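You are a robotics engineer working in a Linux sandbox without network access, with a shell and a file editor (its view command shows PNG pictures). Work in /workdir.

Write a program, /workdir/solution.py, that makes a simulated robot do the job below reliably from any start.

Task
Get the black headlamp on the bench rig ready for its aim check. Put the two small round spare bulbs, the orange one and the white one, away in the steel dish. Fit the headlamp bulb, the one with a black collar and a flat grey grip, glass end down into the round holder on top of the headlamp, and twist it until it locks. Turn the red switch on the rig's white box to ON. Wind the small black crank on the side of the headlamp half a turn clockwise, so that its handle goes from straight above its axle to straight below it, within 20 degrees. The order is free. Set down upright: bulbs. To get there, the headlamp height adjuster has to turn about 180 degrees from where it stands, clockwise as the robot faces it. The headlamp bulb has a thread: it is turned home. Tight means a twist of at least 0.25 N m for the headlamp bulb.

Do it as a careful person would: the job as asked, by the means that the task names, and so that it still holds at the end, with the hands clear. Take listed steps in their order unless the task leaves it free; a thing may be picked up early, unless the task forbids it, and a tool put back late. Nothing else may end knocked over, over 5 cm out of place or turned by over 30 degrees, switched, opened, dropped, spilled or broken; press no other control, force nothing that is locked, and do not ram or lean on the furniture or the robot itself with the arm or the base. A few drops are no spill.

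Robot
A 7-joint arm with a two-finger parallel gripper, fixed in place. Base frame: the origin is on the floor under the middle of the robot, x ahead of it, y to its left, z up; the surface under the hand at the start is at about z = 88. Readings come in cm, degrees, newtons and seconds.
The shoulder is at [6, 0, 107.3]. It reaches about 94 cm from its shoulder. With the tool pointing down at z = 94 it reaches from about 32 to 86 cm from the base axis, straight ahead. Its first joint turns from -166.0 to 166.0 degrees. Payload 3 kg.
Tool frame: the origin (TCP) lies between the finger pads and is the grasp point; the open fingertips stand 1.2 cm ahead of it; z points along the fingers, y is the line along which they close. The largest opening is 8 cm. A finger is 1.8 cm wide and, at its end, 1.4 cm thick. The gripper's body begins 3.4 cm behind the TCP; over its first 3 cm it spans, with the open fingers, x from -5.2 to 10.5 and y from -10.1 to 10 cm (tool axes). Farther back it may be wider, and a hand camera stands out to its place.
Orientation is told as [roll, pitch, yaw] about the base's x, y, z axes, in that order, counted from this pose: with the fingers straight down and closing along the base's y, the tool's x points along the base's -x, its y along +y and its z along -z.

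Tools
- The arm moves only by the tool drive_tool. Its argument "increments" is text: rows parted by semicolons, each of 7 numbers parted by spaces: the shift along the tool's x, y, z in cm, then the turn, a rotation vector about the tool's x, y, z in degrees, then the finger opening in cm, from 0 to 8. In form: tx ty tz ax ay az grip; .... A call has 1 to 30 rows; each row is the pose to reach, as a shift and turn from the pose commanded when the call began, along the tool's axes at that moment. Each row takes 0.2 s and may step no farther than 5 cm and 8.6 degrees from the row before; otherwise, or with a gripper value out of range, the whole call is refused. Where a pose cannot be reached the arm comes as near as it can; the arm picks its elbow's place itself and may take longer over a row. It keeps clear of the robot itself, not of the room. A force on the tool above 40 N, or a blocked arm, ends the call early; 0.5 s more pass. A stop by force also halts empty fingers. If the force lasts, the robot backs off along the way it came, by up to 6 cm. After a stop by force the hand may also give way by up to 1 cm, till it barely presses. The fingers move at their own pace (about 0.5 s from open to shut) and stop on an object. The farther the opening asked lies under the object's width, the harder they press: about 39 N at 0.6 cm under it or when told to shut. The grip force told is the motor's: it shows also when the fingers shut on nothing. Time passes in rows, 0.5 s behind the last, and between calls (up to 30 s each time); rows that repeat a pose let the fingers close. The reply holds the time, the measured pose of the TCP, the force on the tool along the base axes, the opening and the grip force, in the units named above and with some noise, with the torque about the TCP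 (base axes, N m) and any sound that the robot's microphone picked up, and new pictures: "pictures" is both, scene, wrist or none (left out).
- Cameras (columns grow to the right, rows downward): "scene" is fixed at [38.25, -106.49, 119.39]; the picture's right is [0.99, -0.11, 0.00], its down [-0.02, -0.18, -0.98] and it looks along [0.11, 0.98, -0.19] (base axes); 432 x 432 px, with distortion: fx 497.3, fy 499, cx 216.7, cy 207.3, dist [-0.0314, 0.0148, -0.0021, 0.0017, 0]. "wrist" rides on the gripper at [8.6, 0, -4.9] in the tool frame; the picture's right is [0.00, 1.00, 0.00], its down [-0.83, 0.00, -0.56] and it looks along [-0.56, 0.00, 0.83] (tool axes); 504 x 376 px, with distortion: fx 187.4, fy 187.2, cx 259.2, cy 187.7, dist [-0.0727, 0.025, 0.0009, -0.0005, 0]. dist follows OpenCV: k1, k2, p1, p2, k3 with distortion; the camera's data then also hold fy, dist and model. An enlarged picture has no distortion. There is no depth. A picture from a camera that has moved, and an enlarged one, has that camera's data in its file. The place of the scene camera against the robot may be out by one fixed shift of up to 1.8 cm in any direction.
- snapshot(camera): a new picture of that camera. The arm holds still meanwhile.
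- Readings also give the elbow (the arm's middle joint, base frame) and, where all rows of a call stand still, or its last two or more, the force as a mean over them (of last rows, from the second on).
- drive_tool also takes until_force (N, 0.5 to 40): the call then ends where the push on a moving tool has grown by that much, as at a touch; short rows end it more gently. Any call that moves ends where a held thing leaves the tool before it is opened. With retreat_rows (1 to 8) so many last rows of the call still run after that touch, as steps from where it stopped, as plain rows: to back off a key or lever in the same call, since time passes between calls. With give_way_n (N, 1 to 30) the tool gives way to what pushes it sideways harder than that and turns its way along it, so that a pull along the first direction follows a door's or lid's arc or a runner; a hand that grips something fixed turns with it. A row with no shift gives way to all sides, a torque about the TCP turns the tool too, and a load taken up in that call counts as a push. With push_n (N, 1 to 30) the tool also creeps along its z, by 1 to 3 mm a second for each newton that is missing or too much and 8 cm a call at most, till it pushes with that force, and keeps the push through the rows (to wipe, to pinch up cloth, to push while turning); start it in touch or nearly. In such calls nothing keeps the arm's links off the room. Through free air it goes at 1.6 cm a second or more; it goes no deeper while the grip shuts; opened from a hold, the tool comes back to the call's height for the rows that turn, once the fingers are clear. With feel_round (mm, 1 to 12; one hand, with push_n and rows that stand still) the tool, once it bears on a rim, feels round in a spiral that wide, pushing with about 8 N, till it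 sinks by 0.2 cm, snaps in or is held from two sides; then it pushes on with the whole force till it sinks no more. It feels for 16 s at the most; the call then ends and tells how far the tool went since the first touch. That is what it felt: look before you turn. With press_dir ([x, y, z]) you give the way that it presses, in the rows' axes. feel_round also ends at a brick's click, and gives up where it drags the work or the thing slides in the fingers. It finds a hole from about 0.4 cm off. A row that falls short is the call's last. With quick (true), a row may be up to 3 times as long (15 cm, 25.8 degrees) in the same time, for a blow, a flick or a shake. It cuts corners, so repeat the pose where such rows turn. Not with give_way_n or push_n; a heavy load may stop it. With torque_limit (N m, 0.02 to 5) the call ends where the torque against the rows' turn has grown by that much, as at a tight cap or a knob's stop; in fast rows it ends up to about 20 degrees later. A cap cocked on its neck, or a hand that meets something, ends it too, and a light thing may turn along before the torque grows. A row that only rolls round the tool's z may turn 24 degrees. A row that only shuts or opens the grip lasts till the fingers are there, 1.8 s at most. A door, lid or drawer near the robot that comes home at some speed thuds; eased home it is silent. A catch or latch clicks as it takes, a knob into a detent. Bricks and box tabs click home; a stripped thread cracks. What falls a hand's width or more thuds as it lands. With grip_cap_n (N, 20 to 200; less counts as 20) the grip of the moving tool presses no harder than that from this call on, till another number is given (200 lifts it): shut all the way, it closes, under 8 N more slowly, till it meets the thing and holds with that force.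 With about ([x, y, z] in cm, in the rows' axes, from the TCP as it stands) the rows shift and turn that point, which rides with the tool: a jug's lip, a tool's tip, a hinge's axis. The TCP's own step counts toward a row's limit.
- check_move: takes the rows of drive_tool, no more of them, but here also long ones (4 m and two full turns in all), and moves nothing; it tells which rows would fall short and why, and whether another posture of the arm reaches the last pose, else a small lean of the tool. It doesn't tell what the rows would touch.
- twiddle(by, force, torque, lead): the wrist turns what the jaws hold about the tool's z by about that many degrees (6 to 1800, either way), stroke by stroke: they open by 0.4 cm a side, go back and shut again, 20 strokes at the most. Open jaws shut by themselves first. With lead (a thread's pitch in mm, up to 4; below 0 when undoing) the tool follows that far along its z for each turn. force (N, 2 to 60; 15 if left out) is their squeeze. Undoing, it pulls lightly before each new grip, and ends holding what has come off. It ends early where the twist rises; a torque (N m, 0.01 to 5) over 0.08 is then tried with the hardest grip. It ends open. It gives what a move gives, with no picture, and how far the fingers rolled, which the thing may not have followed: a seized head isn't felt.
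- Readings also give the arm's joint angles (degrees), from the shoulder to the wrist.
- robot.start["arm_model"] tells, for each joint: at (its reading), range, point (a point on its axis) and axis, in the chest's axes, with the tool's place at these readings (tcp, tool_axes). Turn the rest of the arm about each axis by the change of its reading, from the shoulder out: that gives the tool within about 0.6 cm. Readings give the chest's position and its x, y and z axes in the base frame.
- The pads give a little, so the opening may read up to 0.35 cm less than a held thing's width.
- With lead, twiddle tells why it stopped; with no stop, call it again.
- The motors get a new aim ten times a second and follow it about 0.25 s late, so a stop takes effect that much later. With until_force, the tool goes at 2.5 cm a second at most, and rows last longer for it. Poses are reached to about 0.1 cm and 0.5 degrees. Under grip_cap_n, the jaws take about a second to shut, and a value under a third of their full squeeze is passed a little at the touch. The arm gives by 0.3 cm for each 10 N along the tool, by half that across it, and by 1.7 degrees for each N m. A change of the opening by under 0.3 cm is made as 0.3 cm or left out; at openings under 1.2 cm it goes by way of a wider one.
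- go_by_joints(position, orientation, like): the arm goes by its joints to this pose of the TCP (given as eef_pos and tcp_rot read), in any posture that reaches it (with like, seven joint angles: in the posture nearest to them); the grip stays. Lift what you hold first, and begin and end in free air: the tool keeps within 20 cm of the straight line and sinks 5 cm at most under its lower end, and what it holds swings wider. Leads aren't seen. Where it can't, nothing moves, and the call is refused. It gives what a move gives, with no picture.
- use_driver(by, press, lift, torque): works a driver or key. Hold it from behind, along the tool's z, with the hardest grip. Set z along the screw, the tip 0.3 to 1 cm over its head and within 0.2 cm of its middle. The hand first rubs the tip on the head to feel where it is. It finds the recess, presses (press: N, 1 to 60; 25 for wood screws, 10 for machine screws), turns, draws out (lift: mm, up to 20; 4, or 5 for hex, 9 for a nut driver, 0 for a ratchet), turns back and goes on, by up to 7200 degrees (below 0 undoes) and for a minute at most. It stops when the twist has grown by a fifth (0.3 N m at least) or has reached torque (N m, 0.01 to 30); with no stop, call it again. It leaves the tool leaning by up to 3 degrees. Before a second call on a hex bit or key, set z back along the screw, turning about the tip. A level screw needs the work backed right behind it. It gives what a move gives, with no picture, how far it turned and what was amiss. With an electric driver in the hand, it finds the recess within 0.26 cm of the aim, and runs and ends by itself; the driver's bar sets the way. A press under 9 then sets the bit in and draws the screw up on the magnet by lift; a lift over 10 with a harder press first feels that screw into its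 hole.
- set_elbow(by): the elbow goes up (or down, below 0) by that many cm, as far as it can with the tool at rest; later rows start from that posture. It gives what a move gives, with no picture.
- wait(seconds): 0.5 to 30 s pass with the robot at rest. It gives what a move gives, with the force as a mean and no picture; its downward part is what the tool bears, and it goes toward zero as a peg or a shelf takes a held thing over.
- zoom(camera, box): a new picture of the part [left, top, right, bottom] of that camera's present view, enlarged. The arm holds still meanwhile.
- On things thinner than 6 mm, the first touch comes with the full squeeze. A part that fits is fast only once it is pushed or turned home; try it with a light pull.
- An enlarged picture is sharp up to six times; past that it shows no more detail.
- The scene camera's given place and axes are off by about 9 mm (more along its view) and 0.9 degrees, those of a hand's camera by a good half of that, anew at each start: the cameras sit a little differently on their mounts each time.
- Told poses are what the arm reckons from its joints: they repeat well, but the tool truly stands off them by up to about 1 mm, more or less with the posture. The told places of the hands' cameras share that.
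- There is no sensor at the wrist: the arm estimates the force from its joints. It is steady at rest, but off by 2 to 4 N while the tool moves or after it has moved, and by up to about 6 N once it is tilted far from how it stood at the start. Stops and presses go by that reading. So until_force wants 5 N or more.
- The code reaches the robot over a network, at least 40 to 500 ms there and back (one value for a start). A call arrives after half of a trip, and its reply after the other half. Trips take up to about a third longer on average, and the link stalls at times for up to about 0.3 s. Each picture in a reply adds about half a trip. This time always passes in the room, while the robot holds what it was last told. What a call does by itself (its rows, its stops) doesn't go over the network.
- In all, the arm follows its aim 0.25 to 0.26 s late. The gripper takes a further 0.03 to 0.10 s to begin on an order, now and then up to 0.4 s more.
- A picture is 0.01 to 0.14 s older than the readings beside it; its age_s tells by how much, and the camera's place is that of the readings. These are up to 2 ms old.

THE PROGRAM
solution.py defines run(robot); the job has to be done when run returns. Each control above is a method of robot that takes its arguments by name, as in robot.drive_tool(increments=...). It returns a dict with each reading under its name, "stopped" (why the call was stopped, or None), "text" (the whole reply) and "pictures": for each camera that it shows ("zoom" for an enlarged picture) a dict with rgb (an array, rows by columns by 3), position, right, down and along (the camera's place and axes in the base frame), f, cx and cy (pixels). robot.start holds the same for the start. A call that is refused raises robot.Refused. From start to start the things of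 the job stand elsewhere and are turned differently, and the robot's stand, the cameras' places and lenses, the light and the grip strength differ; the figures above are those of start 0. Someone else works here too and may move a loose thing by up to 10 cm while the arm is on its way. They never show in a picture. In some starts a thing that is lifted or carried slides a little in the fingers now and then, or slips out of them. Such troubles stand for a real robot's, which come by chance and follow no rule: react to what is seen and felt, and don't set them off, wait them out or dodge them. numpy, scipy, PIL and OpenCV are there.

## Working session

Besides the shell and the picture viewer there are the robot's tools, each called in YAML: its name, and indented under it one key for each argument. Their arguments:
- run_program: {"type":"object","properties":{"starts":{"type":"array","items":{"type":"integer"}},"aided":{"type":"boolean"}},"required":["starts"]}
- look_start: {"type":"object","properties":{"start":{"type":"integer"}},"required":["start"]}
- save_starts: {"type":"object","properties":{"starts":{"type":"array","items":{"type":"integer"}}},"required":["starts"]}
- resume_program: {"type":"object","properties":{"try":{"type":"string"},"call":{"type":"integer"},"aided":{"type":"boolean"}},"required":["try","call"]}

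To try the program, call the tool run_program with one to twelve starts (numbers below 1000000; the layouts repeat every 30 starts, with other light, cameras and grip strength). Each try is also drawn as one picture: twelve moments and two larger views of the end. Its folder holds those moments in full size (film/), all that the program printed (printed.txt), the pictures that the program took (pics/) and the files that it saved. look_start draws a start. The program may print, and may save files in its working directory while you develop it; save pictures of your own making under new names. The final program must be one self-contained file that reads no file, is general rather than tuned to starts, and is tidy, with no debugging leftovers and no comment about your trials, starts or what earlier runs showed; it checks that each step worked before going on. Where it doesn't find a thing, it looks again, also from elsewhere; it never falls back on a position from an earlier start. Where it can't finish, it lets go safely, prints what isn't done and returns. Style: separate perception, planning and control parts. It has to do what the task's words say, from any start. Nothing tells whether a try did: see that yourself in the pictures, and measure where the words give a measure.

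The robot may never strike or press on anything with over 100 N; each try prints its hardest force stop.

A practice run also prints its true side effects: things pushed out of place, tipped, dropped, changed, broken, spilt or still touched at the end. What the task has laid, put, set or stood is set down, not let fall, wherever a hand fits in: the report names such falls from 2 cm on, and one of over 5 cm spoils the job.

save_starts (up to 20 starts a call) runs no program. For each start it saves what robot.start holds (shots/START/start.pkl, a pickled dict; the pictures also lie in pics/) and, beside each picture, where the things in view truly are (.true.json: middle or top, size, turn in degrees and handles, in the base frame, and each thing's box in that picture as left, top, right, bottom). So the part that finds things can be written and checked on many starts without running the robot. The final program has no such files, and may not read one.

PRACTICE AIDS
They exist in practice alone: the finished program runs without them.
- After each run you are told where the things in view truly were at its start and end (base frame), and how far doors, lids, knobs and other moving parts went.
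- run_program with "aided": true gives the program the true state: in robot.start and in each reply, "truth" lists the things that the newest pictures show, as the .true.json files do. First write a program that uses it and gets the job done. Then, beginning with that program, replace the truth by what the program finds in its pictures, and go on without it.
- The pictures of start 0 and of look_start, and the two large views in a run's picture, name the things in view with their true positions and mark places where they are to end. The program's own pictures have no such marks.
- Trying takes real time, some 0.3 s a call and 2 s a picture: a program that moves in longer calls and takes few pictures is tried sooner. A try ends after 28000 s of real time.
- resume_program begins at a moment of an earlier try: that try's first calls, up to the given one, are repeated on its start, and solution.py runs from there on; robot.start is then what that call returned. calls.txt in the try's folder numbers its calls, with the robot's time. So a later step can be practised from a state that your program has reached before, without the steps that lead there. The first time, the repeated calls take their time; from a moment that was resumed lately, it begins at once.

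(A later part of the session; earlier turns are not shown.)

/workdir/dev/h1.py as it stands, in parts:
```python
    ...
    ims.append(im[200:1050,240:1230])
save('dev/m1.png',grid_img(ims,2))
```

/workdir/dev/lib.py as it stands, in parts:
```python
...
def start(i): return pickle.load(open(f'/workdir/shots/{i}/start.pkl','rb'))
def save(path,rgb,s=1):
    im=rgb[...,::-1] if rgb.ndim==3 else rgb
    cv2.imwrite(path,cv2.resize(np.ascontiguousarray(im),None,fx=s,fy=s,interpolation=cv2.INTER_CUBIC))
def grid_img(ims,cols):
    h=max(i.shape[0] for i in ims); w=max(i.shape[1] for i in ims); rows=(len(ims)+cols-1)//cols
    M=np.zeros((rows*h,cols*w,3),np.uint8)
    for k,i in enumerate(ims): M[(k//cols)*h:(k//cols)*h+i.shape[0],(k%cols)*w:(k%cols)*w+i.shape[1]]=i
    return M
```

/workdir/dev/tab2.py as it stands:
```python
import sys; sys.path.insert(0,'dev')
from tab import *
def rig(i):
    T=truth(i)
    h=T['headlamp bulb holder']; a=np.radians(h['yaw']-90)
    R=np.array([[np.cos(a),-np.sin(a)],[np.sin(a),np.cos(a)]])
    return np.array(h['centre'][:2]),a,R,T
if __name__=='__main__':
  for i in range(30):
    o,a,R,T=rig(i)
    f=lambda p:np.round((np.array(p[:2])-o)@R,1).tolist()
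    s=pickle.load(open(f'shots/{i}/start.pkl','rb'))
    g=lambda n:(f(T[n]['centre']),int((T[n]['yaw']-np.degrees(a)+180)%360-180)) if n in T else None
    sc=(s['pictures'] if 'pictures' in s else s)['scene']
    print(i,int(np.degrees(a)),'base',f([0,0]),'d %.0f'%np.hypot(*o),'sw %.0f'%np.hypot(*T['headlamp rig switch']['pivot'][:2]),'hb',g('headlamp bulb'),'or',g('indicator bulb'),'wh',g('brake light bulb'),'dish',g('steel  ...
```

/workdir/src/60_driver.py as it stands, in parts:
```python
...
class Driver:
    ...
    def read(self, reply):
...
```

```bash
cd /workdir; cat src/00_head.py src/10_model.py src/20_view.py src/22_calib.py
```

```text
"""Gets the headlamp on the bench rig ready for its aim check.

Lengths are in cm, angles in degrees and forces in N. The rig frame has its origin on the
floor under the bulb holder, x into the bench, y to the left and z up.
"""
import itertools
from dataclasses import dataclass

import cv2
import numpy as np
from scipy import ndimage
from scipy.optimize import least_squares
from scipy.spatial.transform import Rotation

X, Y, Z = np.eye(3)


class Failed(Exception):
    """A step did not work."""


# ======================================================================================
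# Geometry
# ======================================================================================

def unit(v):
    v = np.asarray(v, float)
    return v / np.linalg.norm(v, axis=-1, keepdims=True)


def turn(axis, degrees):
    """Rotation matrix about an axis."""
    return Rotation.from_rotvec(np.radians(degrees) * unit(axis)).as_matrix()


def rotvec(matrix):
    """Rotation vector of a rotation matrix, in degrees."""
    return np.degrees(Rotation.from_matrix(matrix).as_rotvec())


def from_rotvec(degrees):
    return Rotation.from_rotvec(np.radians(degrees)).as_matrix()


def wrap(degrees, period=360.0):
    return (degrees + period / 2) % period - period / 2


def heading(v):
    return np.degrees(np.arctan2(v[1], v[0]))


class Pose:
    """A rigid transform: place p and axes R."""

    def __init__(self, p=(0, 0, 0), R=np.eye(3)):
        self.p, self.R = np.array(p, float), np.array(R, float)

    def __call__(self, points):
        return np.asarray(points, float) @ self.R.T + self.p

    def __matmul__(self, other):
        return Pose(self(other.p), self.R @ other.R)

    def inv(self):
        return Pose(-self.R.T @ self.p, self.R.T)

    def shifted(self, by):
        return Pose(self.p + by, self.R)

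    def turned(self, axis, degrees, about=None):
        about = self.p if about is None else np.asarray(about, float)
        R = turn(axis, degrees)
        return Pose(about + R @ (self.p - about), R @ self.R)

    def nudged(self, six):
        """Shifted and turned by a small amount along and about its own axes."""
        return self @ Pose(six[:3], from_rotvec(six[3:6]))

    def toward(self, other, share):
        return Pose(self.p + share * (other.p - self.p),
                    self.R @ from_rotvec(share * rotvec(self.R.T @ other.R)))

    def gap_to(self, other):
        return np.linalg.norm(other.p - self.p), np.linalg.norm(rotvec(self.R.T @ other.R))


def upright(p, yaw=0.0):
    return Pose(p, turn(Z, yaw))


FINGERS_DOWN = np.diag([-1.0, 1.0, -1.0])


def tool_pose(p, azimuth, lean=0.0, roll=0.0):
    """Fingers down, then leant forward to the azimuth; at roll 0 the camera trails."""
    return Pose(p, turn(Z, azimuth) @ turn(Y, -lean) @ FINGERS_DOWN @ turn(Z, roll))


def subdivide(poses, step, swing):
    """The poses after the first on the straight ways between the given ones."""
    rows = []
    for a, b in zip(poses, poses[1:]):
        distance, angle = a.gap_to(b)
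        count = int(np.ceil(max(distance / step, angle / swing, 1)))
        rows += [a.toward(b, (k + 1) / count) for k in range(count)]
    return rows


# ======================================================================================
# What the things look like (rig frame)
# ======================================================================================

BENCH_Z = 88.0
BENCH_X = (-48.0, -17.0)
BENCH_Y = (-48.0, 48.0)

LABEL_X, LABEL_Y, LABEL_Z = -14.1, (-37.88, -30.12), (93.05, 99.95)
SWITCH_AXLE = np.array([-14.1, -34.0, 96.0])
SWITCH_OFF, SWITCH_ON = -45.0, 45.0
SWITCH_FRONT_X, SWITCH_THICKNESS = -16.9, 1.2

CRANK_AXLE = np.array([-12.1, -1.0, 99.0])
CRANK_RADIUS, HANDLE_RADIUS, HANDLE_X = 3.8, 1.0, (-22.0, -14.3)

HOLDER_TOP, HOLDER_BORE, HOLDER_RADIUS = 107.7, 1.7, 2.4
SEAT_Z = 105.3

# The headlamp bulb's frame: origin at its foot, z up to the grip, y across the flat grip.
CAGE_RADIUS, COLLAR_RADIUS, COLLAR_Z = 1.3, 1.95, (2.7, 3.7)
TAB_HALF_WIDTH, TAB_THICKNESS, TAB_TOP = 1.65, 1.2, 6.3

GLOBE_RADIUS, SPARE_LENGTH = 1.22, 4.8
DISH_RADIUS, DISH_HEIGHT, DISH_FLOOR = 7.4, 4.2, 0.5

# Opposite corners of the boxes that stand fast.
FIXTURES = {
    "bench": ((-48.5, -200, 0), (10, 200, BENCH_Z)),
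    "wall": ((9, -200, 0), (40, 200, 300)),
    "rig plate": ((-16.2, -41.5, 80), (10, 10.2, 89.9)),
    "white box": ((-14.2, -41, 80), (10, -27, 108.5)),
    "headlamp": ((-12.1, -11, 92.3), (7, 6.8, 105)),
    "headlamp stand": ((-8, -6, 80), (3, 4.5, 93)),
    "blue plate": ((-20.3, 18.8, 80), (10, 100, 90.5)),
    "blue box": ((-19, 19.3, 80), (10, 100, 118.2)),
    "blue controls": ((-22.3, 21, 93.5), (-18, 100, 110.5)),
    "load tester": ((-16, -200, 80), (10, -56.5, 112)),
    "cables": ((-42, -200, 80), (-12, -50.5, 90)),
}


# ======================================================================================
# Perception
# ======================================================================================

class View:
    """A picture with its camera; `mount` corrects the told place of that camera."""

    def __init__(self, picture, mount=Pose(), hand_in_view=False):
        self.rgb = np.ascontiguousarray(picture["rgb"])
        axes = np.column_stack([picture["right"], picture["down"], picture["along"]])
        self.told = Pose(picture["position"], Rotation.from_matrix(axes).as_matrix())
        self.focal = np.array([picture["f"], picture.get("fy", picture["f"])], float)
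        self.centre = np.array([picture["cx"], picture["cy"]], float)
        self.dist = np.array(picture.get("dist", np.zeros(5)), float)
        self.size = np.array(self.rgb.shape[1::-1])
        self.hand_in_view = hand_in_view
        self.mount = mount

    @property
    def pose(self):
        return self.told @ self.mount

    def _distort(self, x, y):
        k1, k2, p1, p2, k3 = self.dist
        r2 = np.minimum(x * x + y * y, 4.0)
        radial = 1 + r2 * (k1 + r2 * (k2 + r2 * k3))
        return (x * radial + 2 * p1 * x * y + p2 * (r2 + 2 * x * x),
                y * radial + p1 * (r2 + 2 * y * y) + 2 * p2 * x * y)

    def project(self, points):
        local = self.pose.inv()(points)
        depth = np.maximum(local[..., 2], 1e-3)
        xy = np.stack(self._distort(local[..., 0] / depth, local[..., 1] / depth), -1)
        return xy * self.focal + self.centre

    def local_rays(self, pixels):
        seen = (np.asarray(pixels, float) - self.centre) / self.focal
        xy = seen.copy()
        for _ in range(12):
            xy += seen - np.stack(self._distort(xy[..., 0], xy[..., 1]), -1)
        return np.concatenate([xy, np.ones_like(xy[..., :1])], -1)

    def on_plane(self, pixels, height):
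        """Where the rays through these pixels meet a level plane."""
        return meet_plane(self.pose, self.local_rays(pixels), height)

    def shows(self, points, margin=2.0):
        """Whether the points lie in the picture and clear of the open hand."""
        uv = self.project(points)
        inside = np.all((uv >= margin) & (uv <= self.size - 1 - margin), -1)
        inside &= self.pose.inv()(points)[..., 2] > 1.0
        if self.hand_in_view:
            x, y = np.moveaxis((uv - self.centre) / self.focal, -1, 0)
            inside &= (y < 0.2) | ((np.abs(x) < 0.22) & (y < 0.62))
        return inside

    def sample(self, image, points):
        """The values of an image of this view at the given points in space."""
        uv = self.project(points).astype(np.float32)
        flat = uv.reshape(-1, uv.shape[-2], 2)
        values = cv2.remap(image, flat[..., 0], flat[..., 1], cv2.INTER_LINEAR,
                           borderMode=cv2.BORDER_REPLICATE)
        return values.reshape(uv.shape[:-1] + image.shape[2:])

    def log_grey(self):
        return np.log(self.rgb.astype(np.float32).mean(2) + 8.0)


def meet_plane(camera, local_rays, height):
    rays = local_rays @ camera.R.T
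    return camera.p + rays * ((height - camera.p[2]) / rays[..., 2])[..., None]


def level_grid(frame, x_range, y_range, height, step):
    """Points of a level grid in a frame; rows run along its x and columns along its y."""
    xs, ys = np.meshgrid(np.arange(*x_range, step), np.arange(*y_range, step), indexing="ij")
    return frame(np.stack([xs, ys, np.full_like(xs, height)], -1))


def blur(image, sigma):
    return cv2.GaussianBlur(image, (0, 0), sigma)


# ---- The hand camera's mount, from marks on the bench seen from several poses ---------

def bench_texture(view, grid):
    """The bench top from above with its shading taken out, and where that is valid."""
    valid = view.shows(grid) & (np.linalg.norm(grid - view.pose.p, axis=-1) < 55)
    grey = view.sample(view.log_grey(), grid)
    return blur(grey, 1.0) - blur(grey, 6.0), valid


def peak_offset(three):
    bend = three[0] - 2 * three[1] + three[2]
    return 0.5 * (three[0] - three[2]) / bend if bend < 0 else 0.0


def match_marks(first, second, reach, half=12):
    """Pairs of grid places (row, column) that show the same mark in two textures."""
    (image_a, valid_a), (image_b, valid_b) = first, second
    window = np.ones((2 * half + 1,) * 2, np.uint8)
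    usable = cv2.erode((valid_a & valid_b).astype(np.uint8), window, borderValue=0)
    corners = cv2.goodFeaturesToTrack(image_a, 60, 0.004, half, mask=usable, blockSize=15)
    padded = np.pad(image_b, reach)
    pairs = []
    for col, row in ([] if corners is None else corners.reshape(-1, 2).astype(int)):
        patch = image_a[row - half:row + half + 1, col - half:col + half + 1]
        area = padded[row - half:row + half + 1 + 2 * reach, col - half:col + half + 1 + 2 * reach]
        score = cv2.matchTemplate(area, patch, cv2.TM_CCOEFF_NORMED)
        r, c = np.unravel_index(score.argmax(), score.shape)
        if score[r, c] > 0.8 and 0 < r < 2 * reach and 0 < c < 2 * reach:
            pairs.append([row, col, row + r - reach + peak_offset(score[r - 1:r + 2, c]),
                          col + c - reach + peak_offset(score[r, c - 1:c + 2])])
    return np.reshape(pairs, (-1, 2, 2))


def calibrate_mount(views, rig):
    """The mount and bench height at which the views agree on the marks, and their count."""
    step, spread = 0.15, np.array([0.5, 0.5, 0.5, 0.5, 0.5, 0.5, 0.3])
    guess = np.zeros(7)
    for reach, scales in ((22, (1.0, 0.3, 0.1)), (6, (0.1, 0.04)), (4, (0.04,))):
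        height = BENCH_Z + guess[6]
        grid = level_grid(rig, BENCH_X, BENCH_Y, height, step)
        textures = [bench_texture(view, grid) for view in views]
        links = []
        for i, j in itertools.combinations(range(len(views)), 2):
            cells = match_marks(textures[i], textures[j], reach)
            flat = cells * step + [BENCH_X[0], BENCH_Y[0]]
            points = rig(np.concatenate([flat, np.full((len(cells), 2, 1), height)], -1))
            links.append([(views[k].told, views[k].pose.inv()(points[:, side]))
                          for side, k in enumerate((i, j))])

        def misses(g):
            mount = Pose().nudged(g)
            ends = [[meet_plane(told @ mount, rays, BENCH_Z + g[6]) for told, rays in link]
                    for link in links]
            return np.concatenate([(a - b)[:, :2] for a, b in ends])

        for scale in scales:
            guess = least_squares(lambda g: np.append(misses(g), 0.5 * scale * g / spread),
                                  guess, loss="cauchy", f_scale=scale).x
        for view in views:
            view.mount = Pose().nudged(guess)
    agreeing = int(np.sum(np.linalg.norm(misses(guess), axis=1) < 0.12))
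    return Pose().nudged(guess), BENCH_Z + guess[6], agreeing
```

```bash
cd /workdir; cat src/40_arm.py src/60_driver.py dev/lib.py dev/tools.py
```

```text
# ======================================================================================
# Planning
# ======================================================================================

def hand_spheres(opening):
    """Rows of x, y, z and radius, in the tool frame, that fill the hand."""
    rows = []
    for side, x in itertools.product((-1, 1), (-0.45, 0.45)):
        for out, z, radius in ((0.45, 0.75, 0.5), (0.95, 0.75, 0.5), (0.7, -0.1, 0.65),
                               (1.1, -1.2, 0.65), (1.7, -2.2, 0.65), (1.9, -3.1, 0.7)):
            rows.append((x, side * (opening / 2 + out), z, radius))
    rows += [(x, y, -4.9, 1.5) for x in (-0.7, 0.7) for y in np.linspace(-8.6, 8.6, 13)]
    rows += [(0, y, z, radius) for z, radius in ((-6.6, 2.6), (-8.6, 3.0))
             for y in np.linspace(radius - 10.3, 10.3 - radius, 8)]
    rows += [(-4.1, y, z, 1.3) for y in (-1.5, 0, 1.5) for z in (-6.1, -8.0)]
    rows += [(9.3, 0, -6.0, 2.1), (6.5, 0, -7.8, 1.0), (4.5, 0, -8.9, 1.0)]
    rows += [(0, 0, z, 4.6) for z in (-13.5, -17, -20.7, -24.5)]
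    rows += [(0, -6.5, -12.7, 2.6), (0, 8.6, -10.2, 2.0)]
    return np.array(rows)


def placed(spheres, pose):
    return np.column_stack([pose(spheres[:, :3]), spheres[:, 3]])


class Kinematics:
    """The arm's chain, for trying a way before it is driven."""

    STRAIGHT_ELBOW = 27.0

    def __init__(self, start):
        model = start["arm_model"]
        chest = Pose(start["chest position"], np.transpose(start["chest axes"]))
        self.at = np.array(model["at"])
        self.low, self.high = np.transpose(model["range"])
        self.low[3] = self.STRAIGHT_ELBOW
        self.points = chest(model["point"])
        self.axes = unit(model["axis"]) @ chest.R.T
        tool_axes = Rotation.from_matrix(np.transpose(model["tool_axes"])).as_matrix()
        self.tool = chest @ Pose(model["tcp"], tool_axes)
        self.shoulder = self.points[0]

    def chain(self, joints):
        """The tool's pose, and a point and the direction of each joint's axis."""
        turns = from_rotvec(self.axes * (joints - self.at)[:, None])
        R, p = np.eye(3), np.zeros(3)
        points, axes = np.empty((7, 3)), np.empty((7, 3))
        for k in range(7):
            points[k], axes[k] = R @ self.points[k] + p, R @ self.axes[k]
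            R = R @ turns[k]
            p = points[k] - R @ self.points[k]
        return Pose(p, R) @ self.tool, points, axes

    def follow(self, joints, goal):
        """The joints that reach a nearby pose with the least motion, or None."""
        for _ in range(12):
            tool, points, axes = self.chain(joints)
            error = np.append((goal.p - tool.p) / 50, np.radians(rotvec(goal.R @ tool.R.T)))
            if np.abs(error).max() < 1e-3:
                return joints
            J = np.vstack([np.cross(axes, tool.p - points).T / 50, axes.T])
            step = J.T @ np.linalg.solve(J @ J.T + 1e-4 * np.eye(6), error)
            joints = joints + np.degrees(step) * min(1.0, 0.3 / np.abs(step).max())
        return None

    def margin(self, joints):
        """Degrees left to the nearest joint limit or to the stretched elbow."""
        return min((joints - self.low).min(), (self.high - joints).min())

    def link_spheres(self, joints):
        """Spheres that fill the forearm and the wrist."""
        _, points, axes = self.chain(joints)
        wrist, along, side = points[5], axes[4], axes[5]
        parts = ((0, -0.8, 5.0), (0, 4, 5.2), (0, 8.2, 5.0), (6, 9, 3.4), (11, 8.3, 3.4),
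                 (17, 5, 4.6), (22, 0, 5.8), (30, 0, 5.8))
        rows = [(*(wrist - back * along + out * side), radius) for back, out, radius in parts]
        return np.array(rows + [(*points[3], 8.0)])


class Room:
    """The obstacles round the rig. Loose ones are tubes: (frame, bore, radius, length)."""

    def __init__(self, rig):
        self.rig = rig
        self.tubes = {"holder": (Pose((0, 0, 100)), 0.0, HOLDER_RADIUS, HOLDER_TOP - 100),
                      "switch": (Pose(SWITCH_AXLE, turn(Y, -90)), 0.0, 2.0, 2.9),
                      "hub": (Pose(CRANK_AXLE, turn(Y, -90)), 0.0, 1.35, 2.9)}
        self.set_crank(0.0)

    def set_crank(self, angle):
        root = crank_handle(angle, HANDLE_X[1] + 1.5)
        length = HANDLE_X[1] + 1.5 - HANDLE_X[0]
        self.tubes["handle"] = (Pose(root, turn(Y, -90)), 0.0, HANDLE_RADIUS, length)

    def put(self, name, foot, radius, height, bore=0.0):
        self.tubes[name] = (Pose(self.rig.inv()(foot)), bore, radius, height)

    def remove(self, name):
        self.tubes.pop(name, None)

    def gaps(self, spheres, ignore=()):
        """The least distance of the spheres from each obstacle."""
        centres, radii = self.rig.inv()(spheres[:, :3]), spheres[:, 3]
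        gaps = {}
        for name, (low, high) in FIXTURES.items():
            if name not in ignore:
                gaps[name] = np.min(outside(np.maximum(low - centres, centres - high)) - radii)
        for name, (frame, bore, radius, length) in self.tubes.items():
            if name not in ignore:
                x, y, z = frame.inv()(centres).T
                r = np.hypot(x, y)
                beyond = np.column_stack([np.maximum(r - radius, bore - r if bore else -radius),
                                          np.maximum(-z, z - length)])
                gaps[name] = np.min(outside(beyond) - radii)
        return gaps

    def clearance(self, spheres, ignore=()):
        return min(self.gaps(spheres, ignore).values())


def outside(beyond):
    """Signed distance from a box, given how far a point lies beyond it along each axis."""
    return np.linalg.norm(np.maximum(beyond, 0), axis=1) + np.minimum(beyond.max(1), 0)


def crank_handle(angle, x):
    """The handle's axis at depth x, with the crank wound clockwise from straight up."""
    return np.array([x, 0, 0]) + CRANK_AXLE * (Y + Z) + turn(X, angle) @ Z * CRANK_RADIUS


# ======================================================================================
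# Control
# ======================================================================================

class Driver:
    """The robot's controls, in terms of poses in the base frame."""

    def __init__(self, robot):
        self.robot = robot
        self.mount = Pose()
        self.opening = 8.0
        self.read(robot.start)
        self.aim = self.pose

    def read(self, reply):
        angles = Rotation.from_euler("xyz", reply["tcp_rot"], degrees=True)
        self.pose = Pose(reply["eef_pos"], angles.as_matrix() @ FINGERS_DOWN)
        self.joints = np.array(reply["joint angles"])
        self.force = np.array(reply.get("mean force", reply["ft_force"]))
        self.torque = np.array(reply["ft_torque"])
        self.gap = reply["finger_gap"]
        self.stopped = reply["stopped"]
        self.text = reply["text"]

    def drive(self, rows, opening=None, **options):
        """Drives through closely spaced poses; tells whether it came to the last one."""
        if opening is not None:
            self.opening = float(np.clip(opening, 0, 8))
        for first in range(0, len(rows), 30):
            part = rows[first:first + 30]
            steps = [self.aim.inv() @ pose for pose in part]
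            text = ";".join(" ".join(f"{n:.3f}" for n in (*s.p, *rotvec(s.R), self.opening))
                            for s in steps)
            self.read(self.robot.drive_tool(increments=text, **options))
            self.aim = self.pose if self.stopped else part[-1]
            if self.stopped:
                return False
        return True

    def move(self, *goals, step=4.0, swing=7.5, rest=0, **options):
        """Drives straight from goal to goal, by at most `step` and `swing` a row."""
        rows = subdivide([self.aim, *goals], step, swing)
        return self.drive(rows + rows[-1:] * rest, **options)

    def settle(self, goal, within=0.06):
        """Takes out what is left of the error to a goal in free air."""
        for _ in range(3):
            distance, angle = self.pose.gap_to(goal)
            if distance < within and angle < 6 * within:
                break
            self.aim = self.pose
            self.move(goal, step=1.0, rest=1)

    def set_fingers(self, opening, **options):
        self.drive([self.aim] * 2, opening, **options)

    def set_posture(self, joints):
        """Swings the elbow toward these joint angles, with the tool staying where it is."""
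        angles = Rotation.from_matrix(self.aim.R @ FINGERS_DOWN).as_euler("xyz", degrees=True)
        self.read(self.robot.go_by_joints(position=self.aim.p.tolist(),
                                          orientation=angles.tolist(), like=joints.tolist()))

    def look(self, camera="wrist"):
        picture = self.robot.snapshot(camera=camera)["pictures"][camera]
        return View(picture, self.mount, True) if camera == "wrist" else View(picture)

    def enlarge(self, view, point, radius):
        """An enlarged picture of a ball round a point; `view` is the camera's present view."""
        depth = max(view.pose.inv()(point)[2], 1.0)
        half = np.clip(radius * view.focal[0] / depth * view.size / view.size.min(),
                       view.size / 14, view.size / 2)
        middle = np.clip(view.project(point), half, view.size - half)
        box = np.round(np.append(middle - half, middle + half)).astype(int).tolist()
        reply = self.robot.zoom(camera="wrist" if view.hand_in_view else "scene", box=box)
        return View(reply["pictures"]["zoom"], view.mount)

import glob,pickle,json,sys,time
for f in sorted(glob.glob('/workdir/src/*.py')): exec(compile(open(f).read(),f,'exec'))
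np.set_printoptions(precision=2,suppress=True,linewidth=170)
def true_things(i):
    T={}
    for c in ['scene','wrist']:
        for t in json.load(open(f'/workdir/shots/{i%30}/pics/000_{c}.true.json'))['things']: T[t['name']]=t
    return T
def true_rig(i):
    h=true_things(i)['headlamp bulb holder']; yaw=h['yaw']-90; R=turn(Z,yaw)
    b=R.T@np.array([*h['centre'][:2],0]); b=np.array([np.round(b[0]),np.round(b[1]),0])
    return Pose(R@b,R)
def start(i): return pickle.load(open(f'/workdir/shots/{i}/start.pkl','rb'))
def save(path,rgb,s=1):
    im=rgb[...,::-1] if rgb.ndim==3 else rgb
    cv2.imwrite(path,cv2.resize(np.ascontiguousarray(im),None,fx=s,fy=s,interpolation=cv2.INTER_CUBIC))
def grid_img(ims,cols):
    h=max(i.shape[0] for i in ims); w=max(i.shape[1] for i in ims); rows=(len(ims)+cols-1)//cols
    M=np.zeros((rows*h,cols*w,3),np.uint8)
    for k,i in enumerate(ims): M[(k//cols)*h:(k//cols)*h+i.shape[0],(k%cols)*w:(k%cols)*w+i.shape[1]]=i
    return M
import pickle
np.set_printoptions(precision=2,suppress=True,linewidth=200)
LOG=[]
def truth_of(robot):
    rep=robot.snapshot(camera='wrist'); T={x['name']:x for x in rep['truth']}
    return T
def rig_from_truth(robot):
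    h={x['name']:x for x in robot.start['truth']}['headlamp bulb holder']; R=turn(Z,h['yaw']-90)
    return Pose(R@np.round(R.T@np.array([*h['centre'][:2],0])),R)
OUT=open('out.txt','w')
def say(*a): print(*a,file=OUT,flush=True)
def show(d,tag,rig=Pose()):
    extra=[x for x in d.text.split('\n') if not x.startswith(('time_s','eef','tcp','ft_','finger','joint','elbow','chest','mean'))]
    say(tag,rig.inv()(d.pose.p),'err',np.array(d.pose.gap_to(d.aim)),'F',d.force@rig.R,'T',d.torque@rig.R,'gap',d.gap,np.round(d.joints).astype(int),extra)
def keep(tag,v):
    LOG.append((tag,dict(rgb=v.rgb,position=v.told.p,right=v.told.R[:,0],down=v.told.R[:,1],along=v.told.R[:,2],f=v.focal[0],fy=v.focal[1],cx=v.centre[0],cy=v.centre[1],dist=v.dist)))
    pickle.dump(LOG,open('log.pkl','wb')); return v
```

View /workdir/start0/pics/000_scene.png

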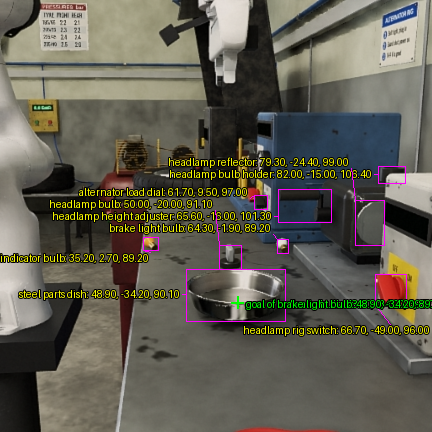

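View /workdir/start0/pics/000_wrist.png

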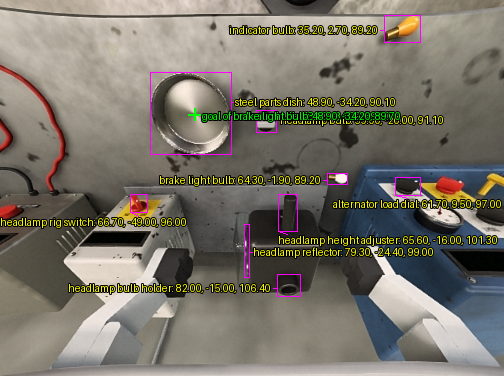

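```bash
cd /workdir; python dev/tab2.py; cat dev/k2.py dev/e5.py dev/e3.py; cat dev/mont.py
```

```text
0 0 base [-82.0, 15.0] d 83 sw 84 hb ([-32.0, -5.0], -90) or ([-46.8, 17.7], 111) wh ([-17.7, 13.1], 85) dish [-33.1, -19.2] tcp [-33.2, -6.1] cam [-43.8, -91.5] 497
1 45 base [-77.0, -5.0] d 77 sw 69 hb None or ([-20.5, -6.4], -95) wh ([-11.8, 13.8], -25) dish [-29.2, -21.0] tcp [-49.6, -34.7] cam [-59.8, -83.4] 496
2 45 base [-82.0, 5.0] d 82 sw 78 hb ([-32.0, -4.9], -90) or ([-36.3, 1.1], -90) wh ([-38.6, 26.3], 90) dish [-33.9, -22.7] tcp [-37.8, -15.0] cam [-67.5, -76.6] 422
3 45 base [-82.0, 10.0] d 83 sw 81 hb ([-32.0, -5.0], -90) or ([-35.4, 30.9], 15) wh ([-29.6, 17.2], 45) dish [-32.5, -15.7] tcp [-43.6, 4.8] cam [-54.2, -76.8] 485
4 0 base [-82.0, 5.0] d 82 sw 78 hb ([-32.0, -5.0], -90) or ([-41.1, -12.1], 132) wh ([-41.0, 29.9], 30) dish [-40.4, -30.3] tcp [-40.6, 14.2] cam [-61.0, -82.9] 453
5 0 base [-72.0, -50.0] d 88 sw 60 hb None or ([-40.2, 19.3], -168) wh ([-18.4, 16.5], 101) dish [-39.3, -32.3] tcp [-27.0, -35.1] cam [-90.9, 40.8] 406
6 0 base [-82.0, 5.0] d 82 sw 78 hb ([-32.0, -5.0], -90) or ([-38.3, -8.5], -70) wh ([-31.2, 18.0], 90) dish [-25.0, -23.2] tcp [-33.8, -13.7] cam [-75.8, -66.4] 415
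7 45 base [-87.0, 10.0] d 88 sw 85 hb ([-32.0, -4.9], -90) or ([-45.7, 12.6], 50) wh ([-9.0, 17.5], -180) dish [-37.8, -32.1] tcp [-40.7, -1.7] cam [-82.9, -75.4] 512
8 45 base [-82.0, -0.0] d 82 sw 76 hb None or ([-44.0, 14.3], -104) wh ([-22.8, 16.2], -20) dish [-28.4, -22.1] tcp [-44.9, -32.8] cam [-81.7, -76.1] 388
9 45 base [-82.0, 10.0] d 83 sw 81 hb None or ([-41.6, 27.4], -40) wh ([-26.0, 24.8], 146) dish [-24.8, -21.8] tcp [-46.4, 31.6] cam [-57.2, -79.1] 453
10 45 base [-82.0, 10.0] d 83 sw 81 hb None or ([-41.3, -11.5], -54) wh ([-24.7, -4.5], -88) dish [-40.6, -27.4] tcp [-29.6, 21.0] cam [-39.1, -82.4] 454
11 45 base [-77.0, 10.0] d 78 sw 77 hb ([-32.0, -5.0], -90) or ([-31.9, -14.4], 153) wh ([-21.2, 16.5], -91) dish [-24.6, -34.8] tcp [-36.1, -16.8] cam [-67.8, -112.3] 573
12 -45 base [-82.0, 15.0] d 83 sw 84 hb None or ([-37.8, -12.5], 39) wh ([-40.9, 35.9], 15) dish [-32.7, -29.2] tcp [-55.6, -21.2] cam [-94.2, -100.6] 548
13 45 base [-77.0, 15.1] d 78 sw 80 hb ([-32.0, -4.9], -90) or ([-27.4, -10.5], -141) wh ([-39.2, 7.6], -131) dish [-29.1, -24.3] tcp [-44.5, -4.9] cam [-70.4, -78.0] 430
14 45 base [-82.0, 20.0] d 84 sw 87 hb None or ([-39.2, 25.2], -83) wh ([-45.5, 34.7], 160) dish [-33.4, -32.5] tcp [-27.4, 14.3] cam [-54.2, -87.5] 491
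15 -270 base [-77.0, 15.0] d 78 sw 80 hb ([-32.0, -5.0], -90) or ([-31.8, -12.4], 11) wh ([-44.7, -0.2], 108) dish [-27.9, -31.3] tcp [-33.7, 10.9] cam [-125.5, -137.7] 573
16 45 base [-87.0, 5.0] d 87 sw 83 hb None or ([-41.1, 6.4], -119) wh ([-27.6, 22.3], -65) dish [-39.6, -32.1] tcp [-49.1, -30.1] cam [-59.2, -80.0] 440
17 0 base [-87.0, -5.0] d 87 sw 79 hb ([-32.0, -5.0], -90) or ([-37.9, 15.9], -66) wh ([-16.5, 13.9], -48) dish [-25.8, -26.3] tcp [-50.3, 5.9] cam [-83.7, 54.0] 480
18 45 base [-87.0, 15.0] d 88 sw 88 hb None or ([-39.2, -4.2], -100) wh ([-29.6, 12.9], 95) dish [-35.1, -38.2] tcp [-56.2, -6.4] cam [-34.5, -89.8] 471
19 45 base [-77.0, 10.0] d 78 sw 77 hb None or ([-42.6, 25.9], -104) wh ([-30.9, 38.1], 41) dish [-32.9, -28.5] tcp [-55.3, -25.6] cam [-25.9, -79.6] 416
20 -45 base [-87.0, 5.0] d 87 sw 83 hb None or ([-25.9, -9.1], -102) wh ([-46.5, 21.1], 112) dish [-25.5, -23.4] tcp [-60.5, -28.6] cam [-45.1, -87.2] 466
21 45 base [-82.0, -0.0] d 82 sw 76 hb None or ([-18.8, 3.4], 143) wh ([-29.4, 13.4], -14) dish [-41.9, -20.4] tcp [-37.5, 19.9] cam [-38.9, -83.1] 488
22 0 base [-87.0, -5.0] d 87 sw 79 hb ([-32.0, -5.0], -90) or ([-21.2, -6.6], -124) wh ([-32.0, 7.6], -48) dish [-35.7, -39.2] tcp [-36.5, -19.8] cam [-72.6, 50.5] 458
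23 45 base [-82.0, 5.0] d 82 sw 78 hb None or ([-44.8, 28.8], -22) wh ([-37.7, 9.4], -96) dish [-39.7, -35.9] tcp [-49.1, 23.4] cam [-40.8, -97.4] 550
24 45 base [-82.0, 20.0] d 84 sw 87 hb ([-32.0, -4.9], -90) or ([-31.0, 20.6], -48) wh ([-42.1, 6.2], -141) dish [-27.7, -25.2] tcp [-42.6, -13.0] cam [-80.4, -67.1] 376
25 45 base [-82.0, 10.0] d 83 sw 81 hb None or ([-42.9, 18.6], 94) wh ([-7.8, 13.5], -81) dish [-33.9, -37.3] tcp [-33.7, 25.8] cam [-110.6, -89.0] 573
26 45 base [-77.0, 15.1] d 78 sw 80 hb ([-32.0, -4.9], -90) or ([-30.9, 21.8], -57) wh ([-33.4, 12.6], 130) dish [-23.6, -27.7] tcp [-35.9, 2.7] cam [-38.3, -81.2] 517
27 45 base [-87.0, -5.0] d 87 sw 79 hb ([-32.0, -5.0], -90) or ([-38.2, 22.1], -158) wh ([-40.2, 35.1], 151) dish [-36.3, -23.7] tcp [-37.0, -18.4] cam [-19.7, -85.4] 417
28 45 base [-82.0, -20.0] d 84 sw 69 hb None or ([-22.4, -3.2], -40) wh ([-45.5, -0.6], -21) dish [-25.0, -34.5] tcp [-45.5, -36.5] cam [-13.4, -131.8] 573
29 45 base [-77.0, 10.0] d 78 sw 77 hb ([-32.0, -5.0], -90) or ([-42.9, 9.5], 41) wh ([-26.0, 4.5], 168) dish [-39.1, -26.4] tcp [-44.7, -15.2] cam [-44.0, -90.6] 520
exec(open('/workdir/dev/lib.py').read())
def seed_ik(K,goal):
    az=heading(goal.p-K.shoulder); q=np.array([az,-10,0,110,0,80,-45.]); cur=K.chain(q)[0]
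    tw=-wrap(heading(-goal.R[:,0]*[1,1,0])-heading(-cur.R[:,0])); q[6]+=tw; cur=K.chain(q)[0]
    for k in np.linspace(0,1,10)[1:]:
        q=K.follow(q,cur.toward(goal,k))
        if q is None: return None
    return q
for i in range(30):
    s=start(i); K=Kinematics(s); rig=true_rig(i); T=true_things(i); room=Room(rig)
    d=T['steel parts dish']['centre']; room.put('dish',[d[0],d[1],88],7.5,4.2,6.2)
    for n in ['indicator bulb','brake light bulb']:
        t=T[n]; u=turn(Z,t['yaw'])@X; g=np.array(t['centre'])+1.2*u
        C=[]
        for dl,flip,lean,side in itertools.product([0,-15,15,-30,30,90],[0,180],[0,-10,10,-20,20,-30,-40],[0,-8,8,-15,15]):
            P=tool_pose(g if dl!=90 else t['centre'],t['yaw']+dl+flip,lean); P=P.turned(P.R[:,0],side)
            H=hand_spheres(3.6 if dl!=90 else 6); S=placed(H,P); P=P.shifted(Z*(88.25-(S[:24,2]-S[:24,3]).min())); S=placed(H,P)
            gp=room.gaps(S,['bench']); gp['bench']=(S[24:,2]-S[24:,3]).min()-88
            if min(gp.values())<-.5: continue
            C.append((abs(dl)/30+abs(lean)/25+abs(side)/10,dl,flip,lean,side,P,gp))
        C.sort(key=lambda c:c[0]); best=None
        for c in C:
            if best and min(c[6].values())<best[0]: continue
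            q=seed_ik(K,c[5])
            if q is None or K.margin(q)<5: continue
            gp=dict(c[6]); gp.update({'arm '+k:v for k,v in room.gaps(K.link_spheres(q)).items()})
            k=min(gp,key=gp.get)
            if best is None or gp[k]>best[0]: best=(gp[k],k,c[:5],np.round(q))
            if gp[k]>1.0: break
        if best is None or best[2][0]>0 or best[0]<1: print(i,n[:5],rig.inv()(g)[:2],int(wrap(t['yaw']-heading(rig.R[:,0]))),best and (round(best[0],2),*best[1:]))
def run(robot):
    d=Driver(robot); rig=rig_from_truth(robot); P=lambda *a:rig@tool_pose(*a)
    for p,az,lean in [([-38,0,124],0,0),([-38,-28,112],55,0),([-36,-8,112],0,-22),([-36,-14,106],85,15),([-38,2,108],0,22),([-38,22,112],-60,0),([-38,8,106],-95,15)]:
        d.move(P(p,az,lean)); keep('view',d.look())
    d.move(P([-32,12,104],0,10)); d.move(P([-28,13,100],0,25)); w=keep('alley',d.look()); keep('alleyz',d.enlarge(w,rig([-9,17.5,89.2]),5))
    d.move(P([-30,6,104],10,25));  w=keep('alley',d.look()); keep('alleyz',d.enlarge(w,rig([-9,17.5,89.2]),4))
    d.move(P([-32,10,126],0,0)); d.move(P([-8,13,126],0,-15)); w=keep('alley',d.look()); keep('alleyz',d.enlarge(w,rig([-9,17.5,89.2]),4))
    d.move(P([-34,0,126],0,0)); d.move(P([-32,-34,106],0,35))
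    def sw(a,back=0): return rig@tool_pose([-16.5-back,-34,96.7],0,35).turned(X,a,SWITCH_AXLE)
    d.move(sw(-30,4),opening=4); d.settle(sw(-30,4)); d.move(sw(-30),step=1); d.settle(sw(-30)); show(d,'at',rig)
    now=lambda n:truth_of(robot).get(n,{}).get('now')
    d.set_fingers(0); show(d,'shut %s'%now('headlamp rig switch'),rig)
    a=-30
    for b in [-15,0,15,25,35,42,45,48,51]:
        d.move(*[sw(x) for x in np.linspace(a,b,4)[1:]],rest=2); a=b; show(d,'sw %d %s'%(b,now('headlamp rig switch')),rig)
    s=d.look('scene'); keep('sw',d.enlarge(s,rig([-20,-34,97]),16))
    d.move(sw(45)); d.set_fingers(3); d.move(sw(45,5)); show(d,'off %s'%now('headlamp rig switch'),rig)
    d.move(P([-30,-34,108],0,45),opening=5)
    def cr(a,back=0): return rig@tool_pose(crank_handle(a,-20-back),0,45)
    d.move(cr(0,6)); d.move(cr(0),step=1); d.settle(cr(0)); d.set_fingers(0,grip_cap_n=20); show(d,'shut',rig)
    for a in range(0,180,20):
        d.move(*[cr(a+x) for x in (5,10,15,20)],rest=2); show(d,'cr %d %s'%(a+20,now('headlamp height adjuster')),rig)
    keep('cr',d.enlarge(s,rig([-20,-1,99]),14))
    d.set_fingers(4); d.move(cr(180,6)); show(d,'off %s'%now('headlamp height adjuster'),rig)
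    d.move(P([-38,0,108],0,0),opening=8)
    K=Kinematics(robot.start); q=d.joints+[20,0,-20,0,0,0,0]; q=K.follow(q,d.aim); say('like',q); t=robot.wait(seconds=0.5)['time_s']
    d.set_posture(q); show(d,'posture',rig); say(d.text[:20],t)
def tb(a,n='headlamp bulb'):
    t=truth(a.last).get(n); return t and (t['centre'],t['yaw'],t['tilt'],t['foot_top_z'])
def run(robot):
    a=Arm(robot); a.grip=0
    a.show()
    def step(d,**kw):
        n=int(np.ceil(abs(d)/5))
        rows=['0 0 0 0 0 %.2f 0'%(d*j/n) for j in range(1,n+1)]
        a.take(robot.drive_tool(increments=';'.join(rows+[rows[-1]]*3),**kw)); l=a.last
        extra=[x for x in l['text'].split('\n') if not x.startswith(('time_s','eef','tcp','ft_','finger','joint','elbow','chest'))]
        print(d,l['eef_pos'],l['tcp_rot'],l['ft_force'],l['ft_torque'],l['finger_gap'],l['finger_force'],tb(a),extra)
    step(40,pictures='wrist'); step(40,pictures='wrist'); step(3);step(3)
    for k in range(12): step(1,pictures='wrist')
    for k in range(8): step(2,pictures='wrist')
import cv2, numpy as np, sys
def mont(ims, cols, out, scale=1.0):
    ims=[cv2.resize(i,None,fx=scale,fy=scale,interpolation=cv2.INTER_CUBIC if scale>1 else cv2.INTER_AREA) if scale!=1 else i for i in ims]
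    h=max(i.shape[0] for i in ims); w=max(i.shape[1] for i in ims)
    rows=(len(ims)+cols-1)//cols
    M=np.zeros((rows*h,cols*w,3),np.uint8)
    for k,i in enumerate(ims):
        M[(k//cols)*h:(k//cols)*h+i.shape[0],(k%cols)*w:(k%cols)*w+i.shape[1]]=i
    cv2.imwrite(out,M)
if __name__=='__main__':
    out=sys.argv[1]; cols=int(sys.argv[2]); sc=float(sys.argv[3])
    ims=[]
    for f in sys.argv[4:]:
        im=cv2.imread(f); 
        cv2.putText(im,'/'.join(f.split('/')[-3:])[-34:].replace('/pics',''),(3,12),0,0.4,(0,255,255),1)
        ims.append(im)
    mont(ims,cols,out,sc)
```

```bash
cd /workdir; cat > dev/v1.py <<'E'
exec(open('/workdir/dev/lib.py').read())
ims=[]
for i in range(30):
    s=start(i); im=s['pictures']['wrist']['rgb'].copy(); im=cv2.resize(im,None,fx=.62,fy=.62,interpolation=cv2.INTER_AREA); cv2.putText(im,str(i),(3,14),0,.5,(255,255,0),1); ims.append(im)
save('dev/m1.png',grid_img(ims,6))
ims=[]
for i in range(30):
    s=start(i); im=s['pictures']['scene']['rgb'].copy(); im=cv2.resize(im,None,fx=.68,fy=.68,interpolation=cv2.INTER_AREA); cv2.putText(im,str(i),(3,14),0,.5,(255,255,0),1); ims.append(im)
save('dev/m2.png',grid_img(ims,6))
E
python dev/v1.py
```

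```text
(no output)
```

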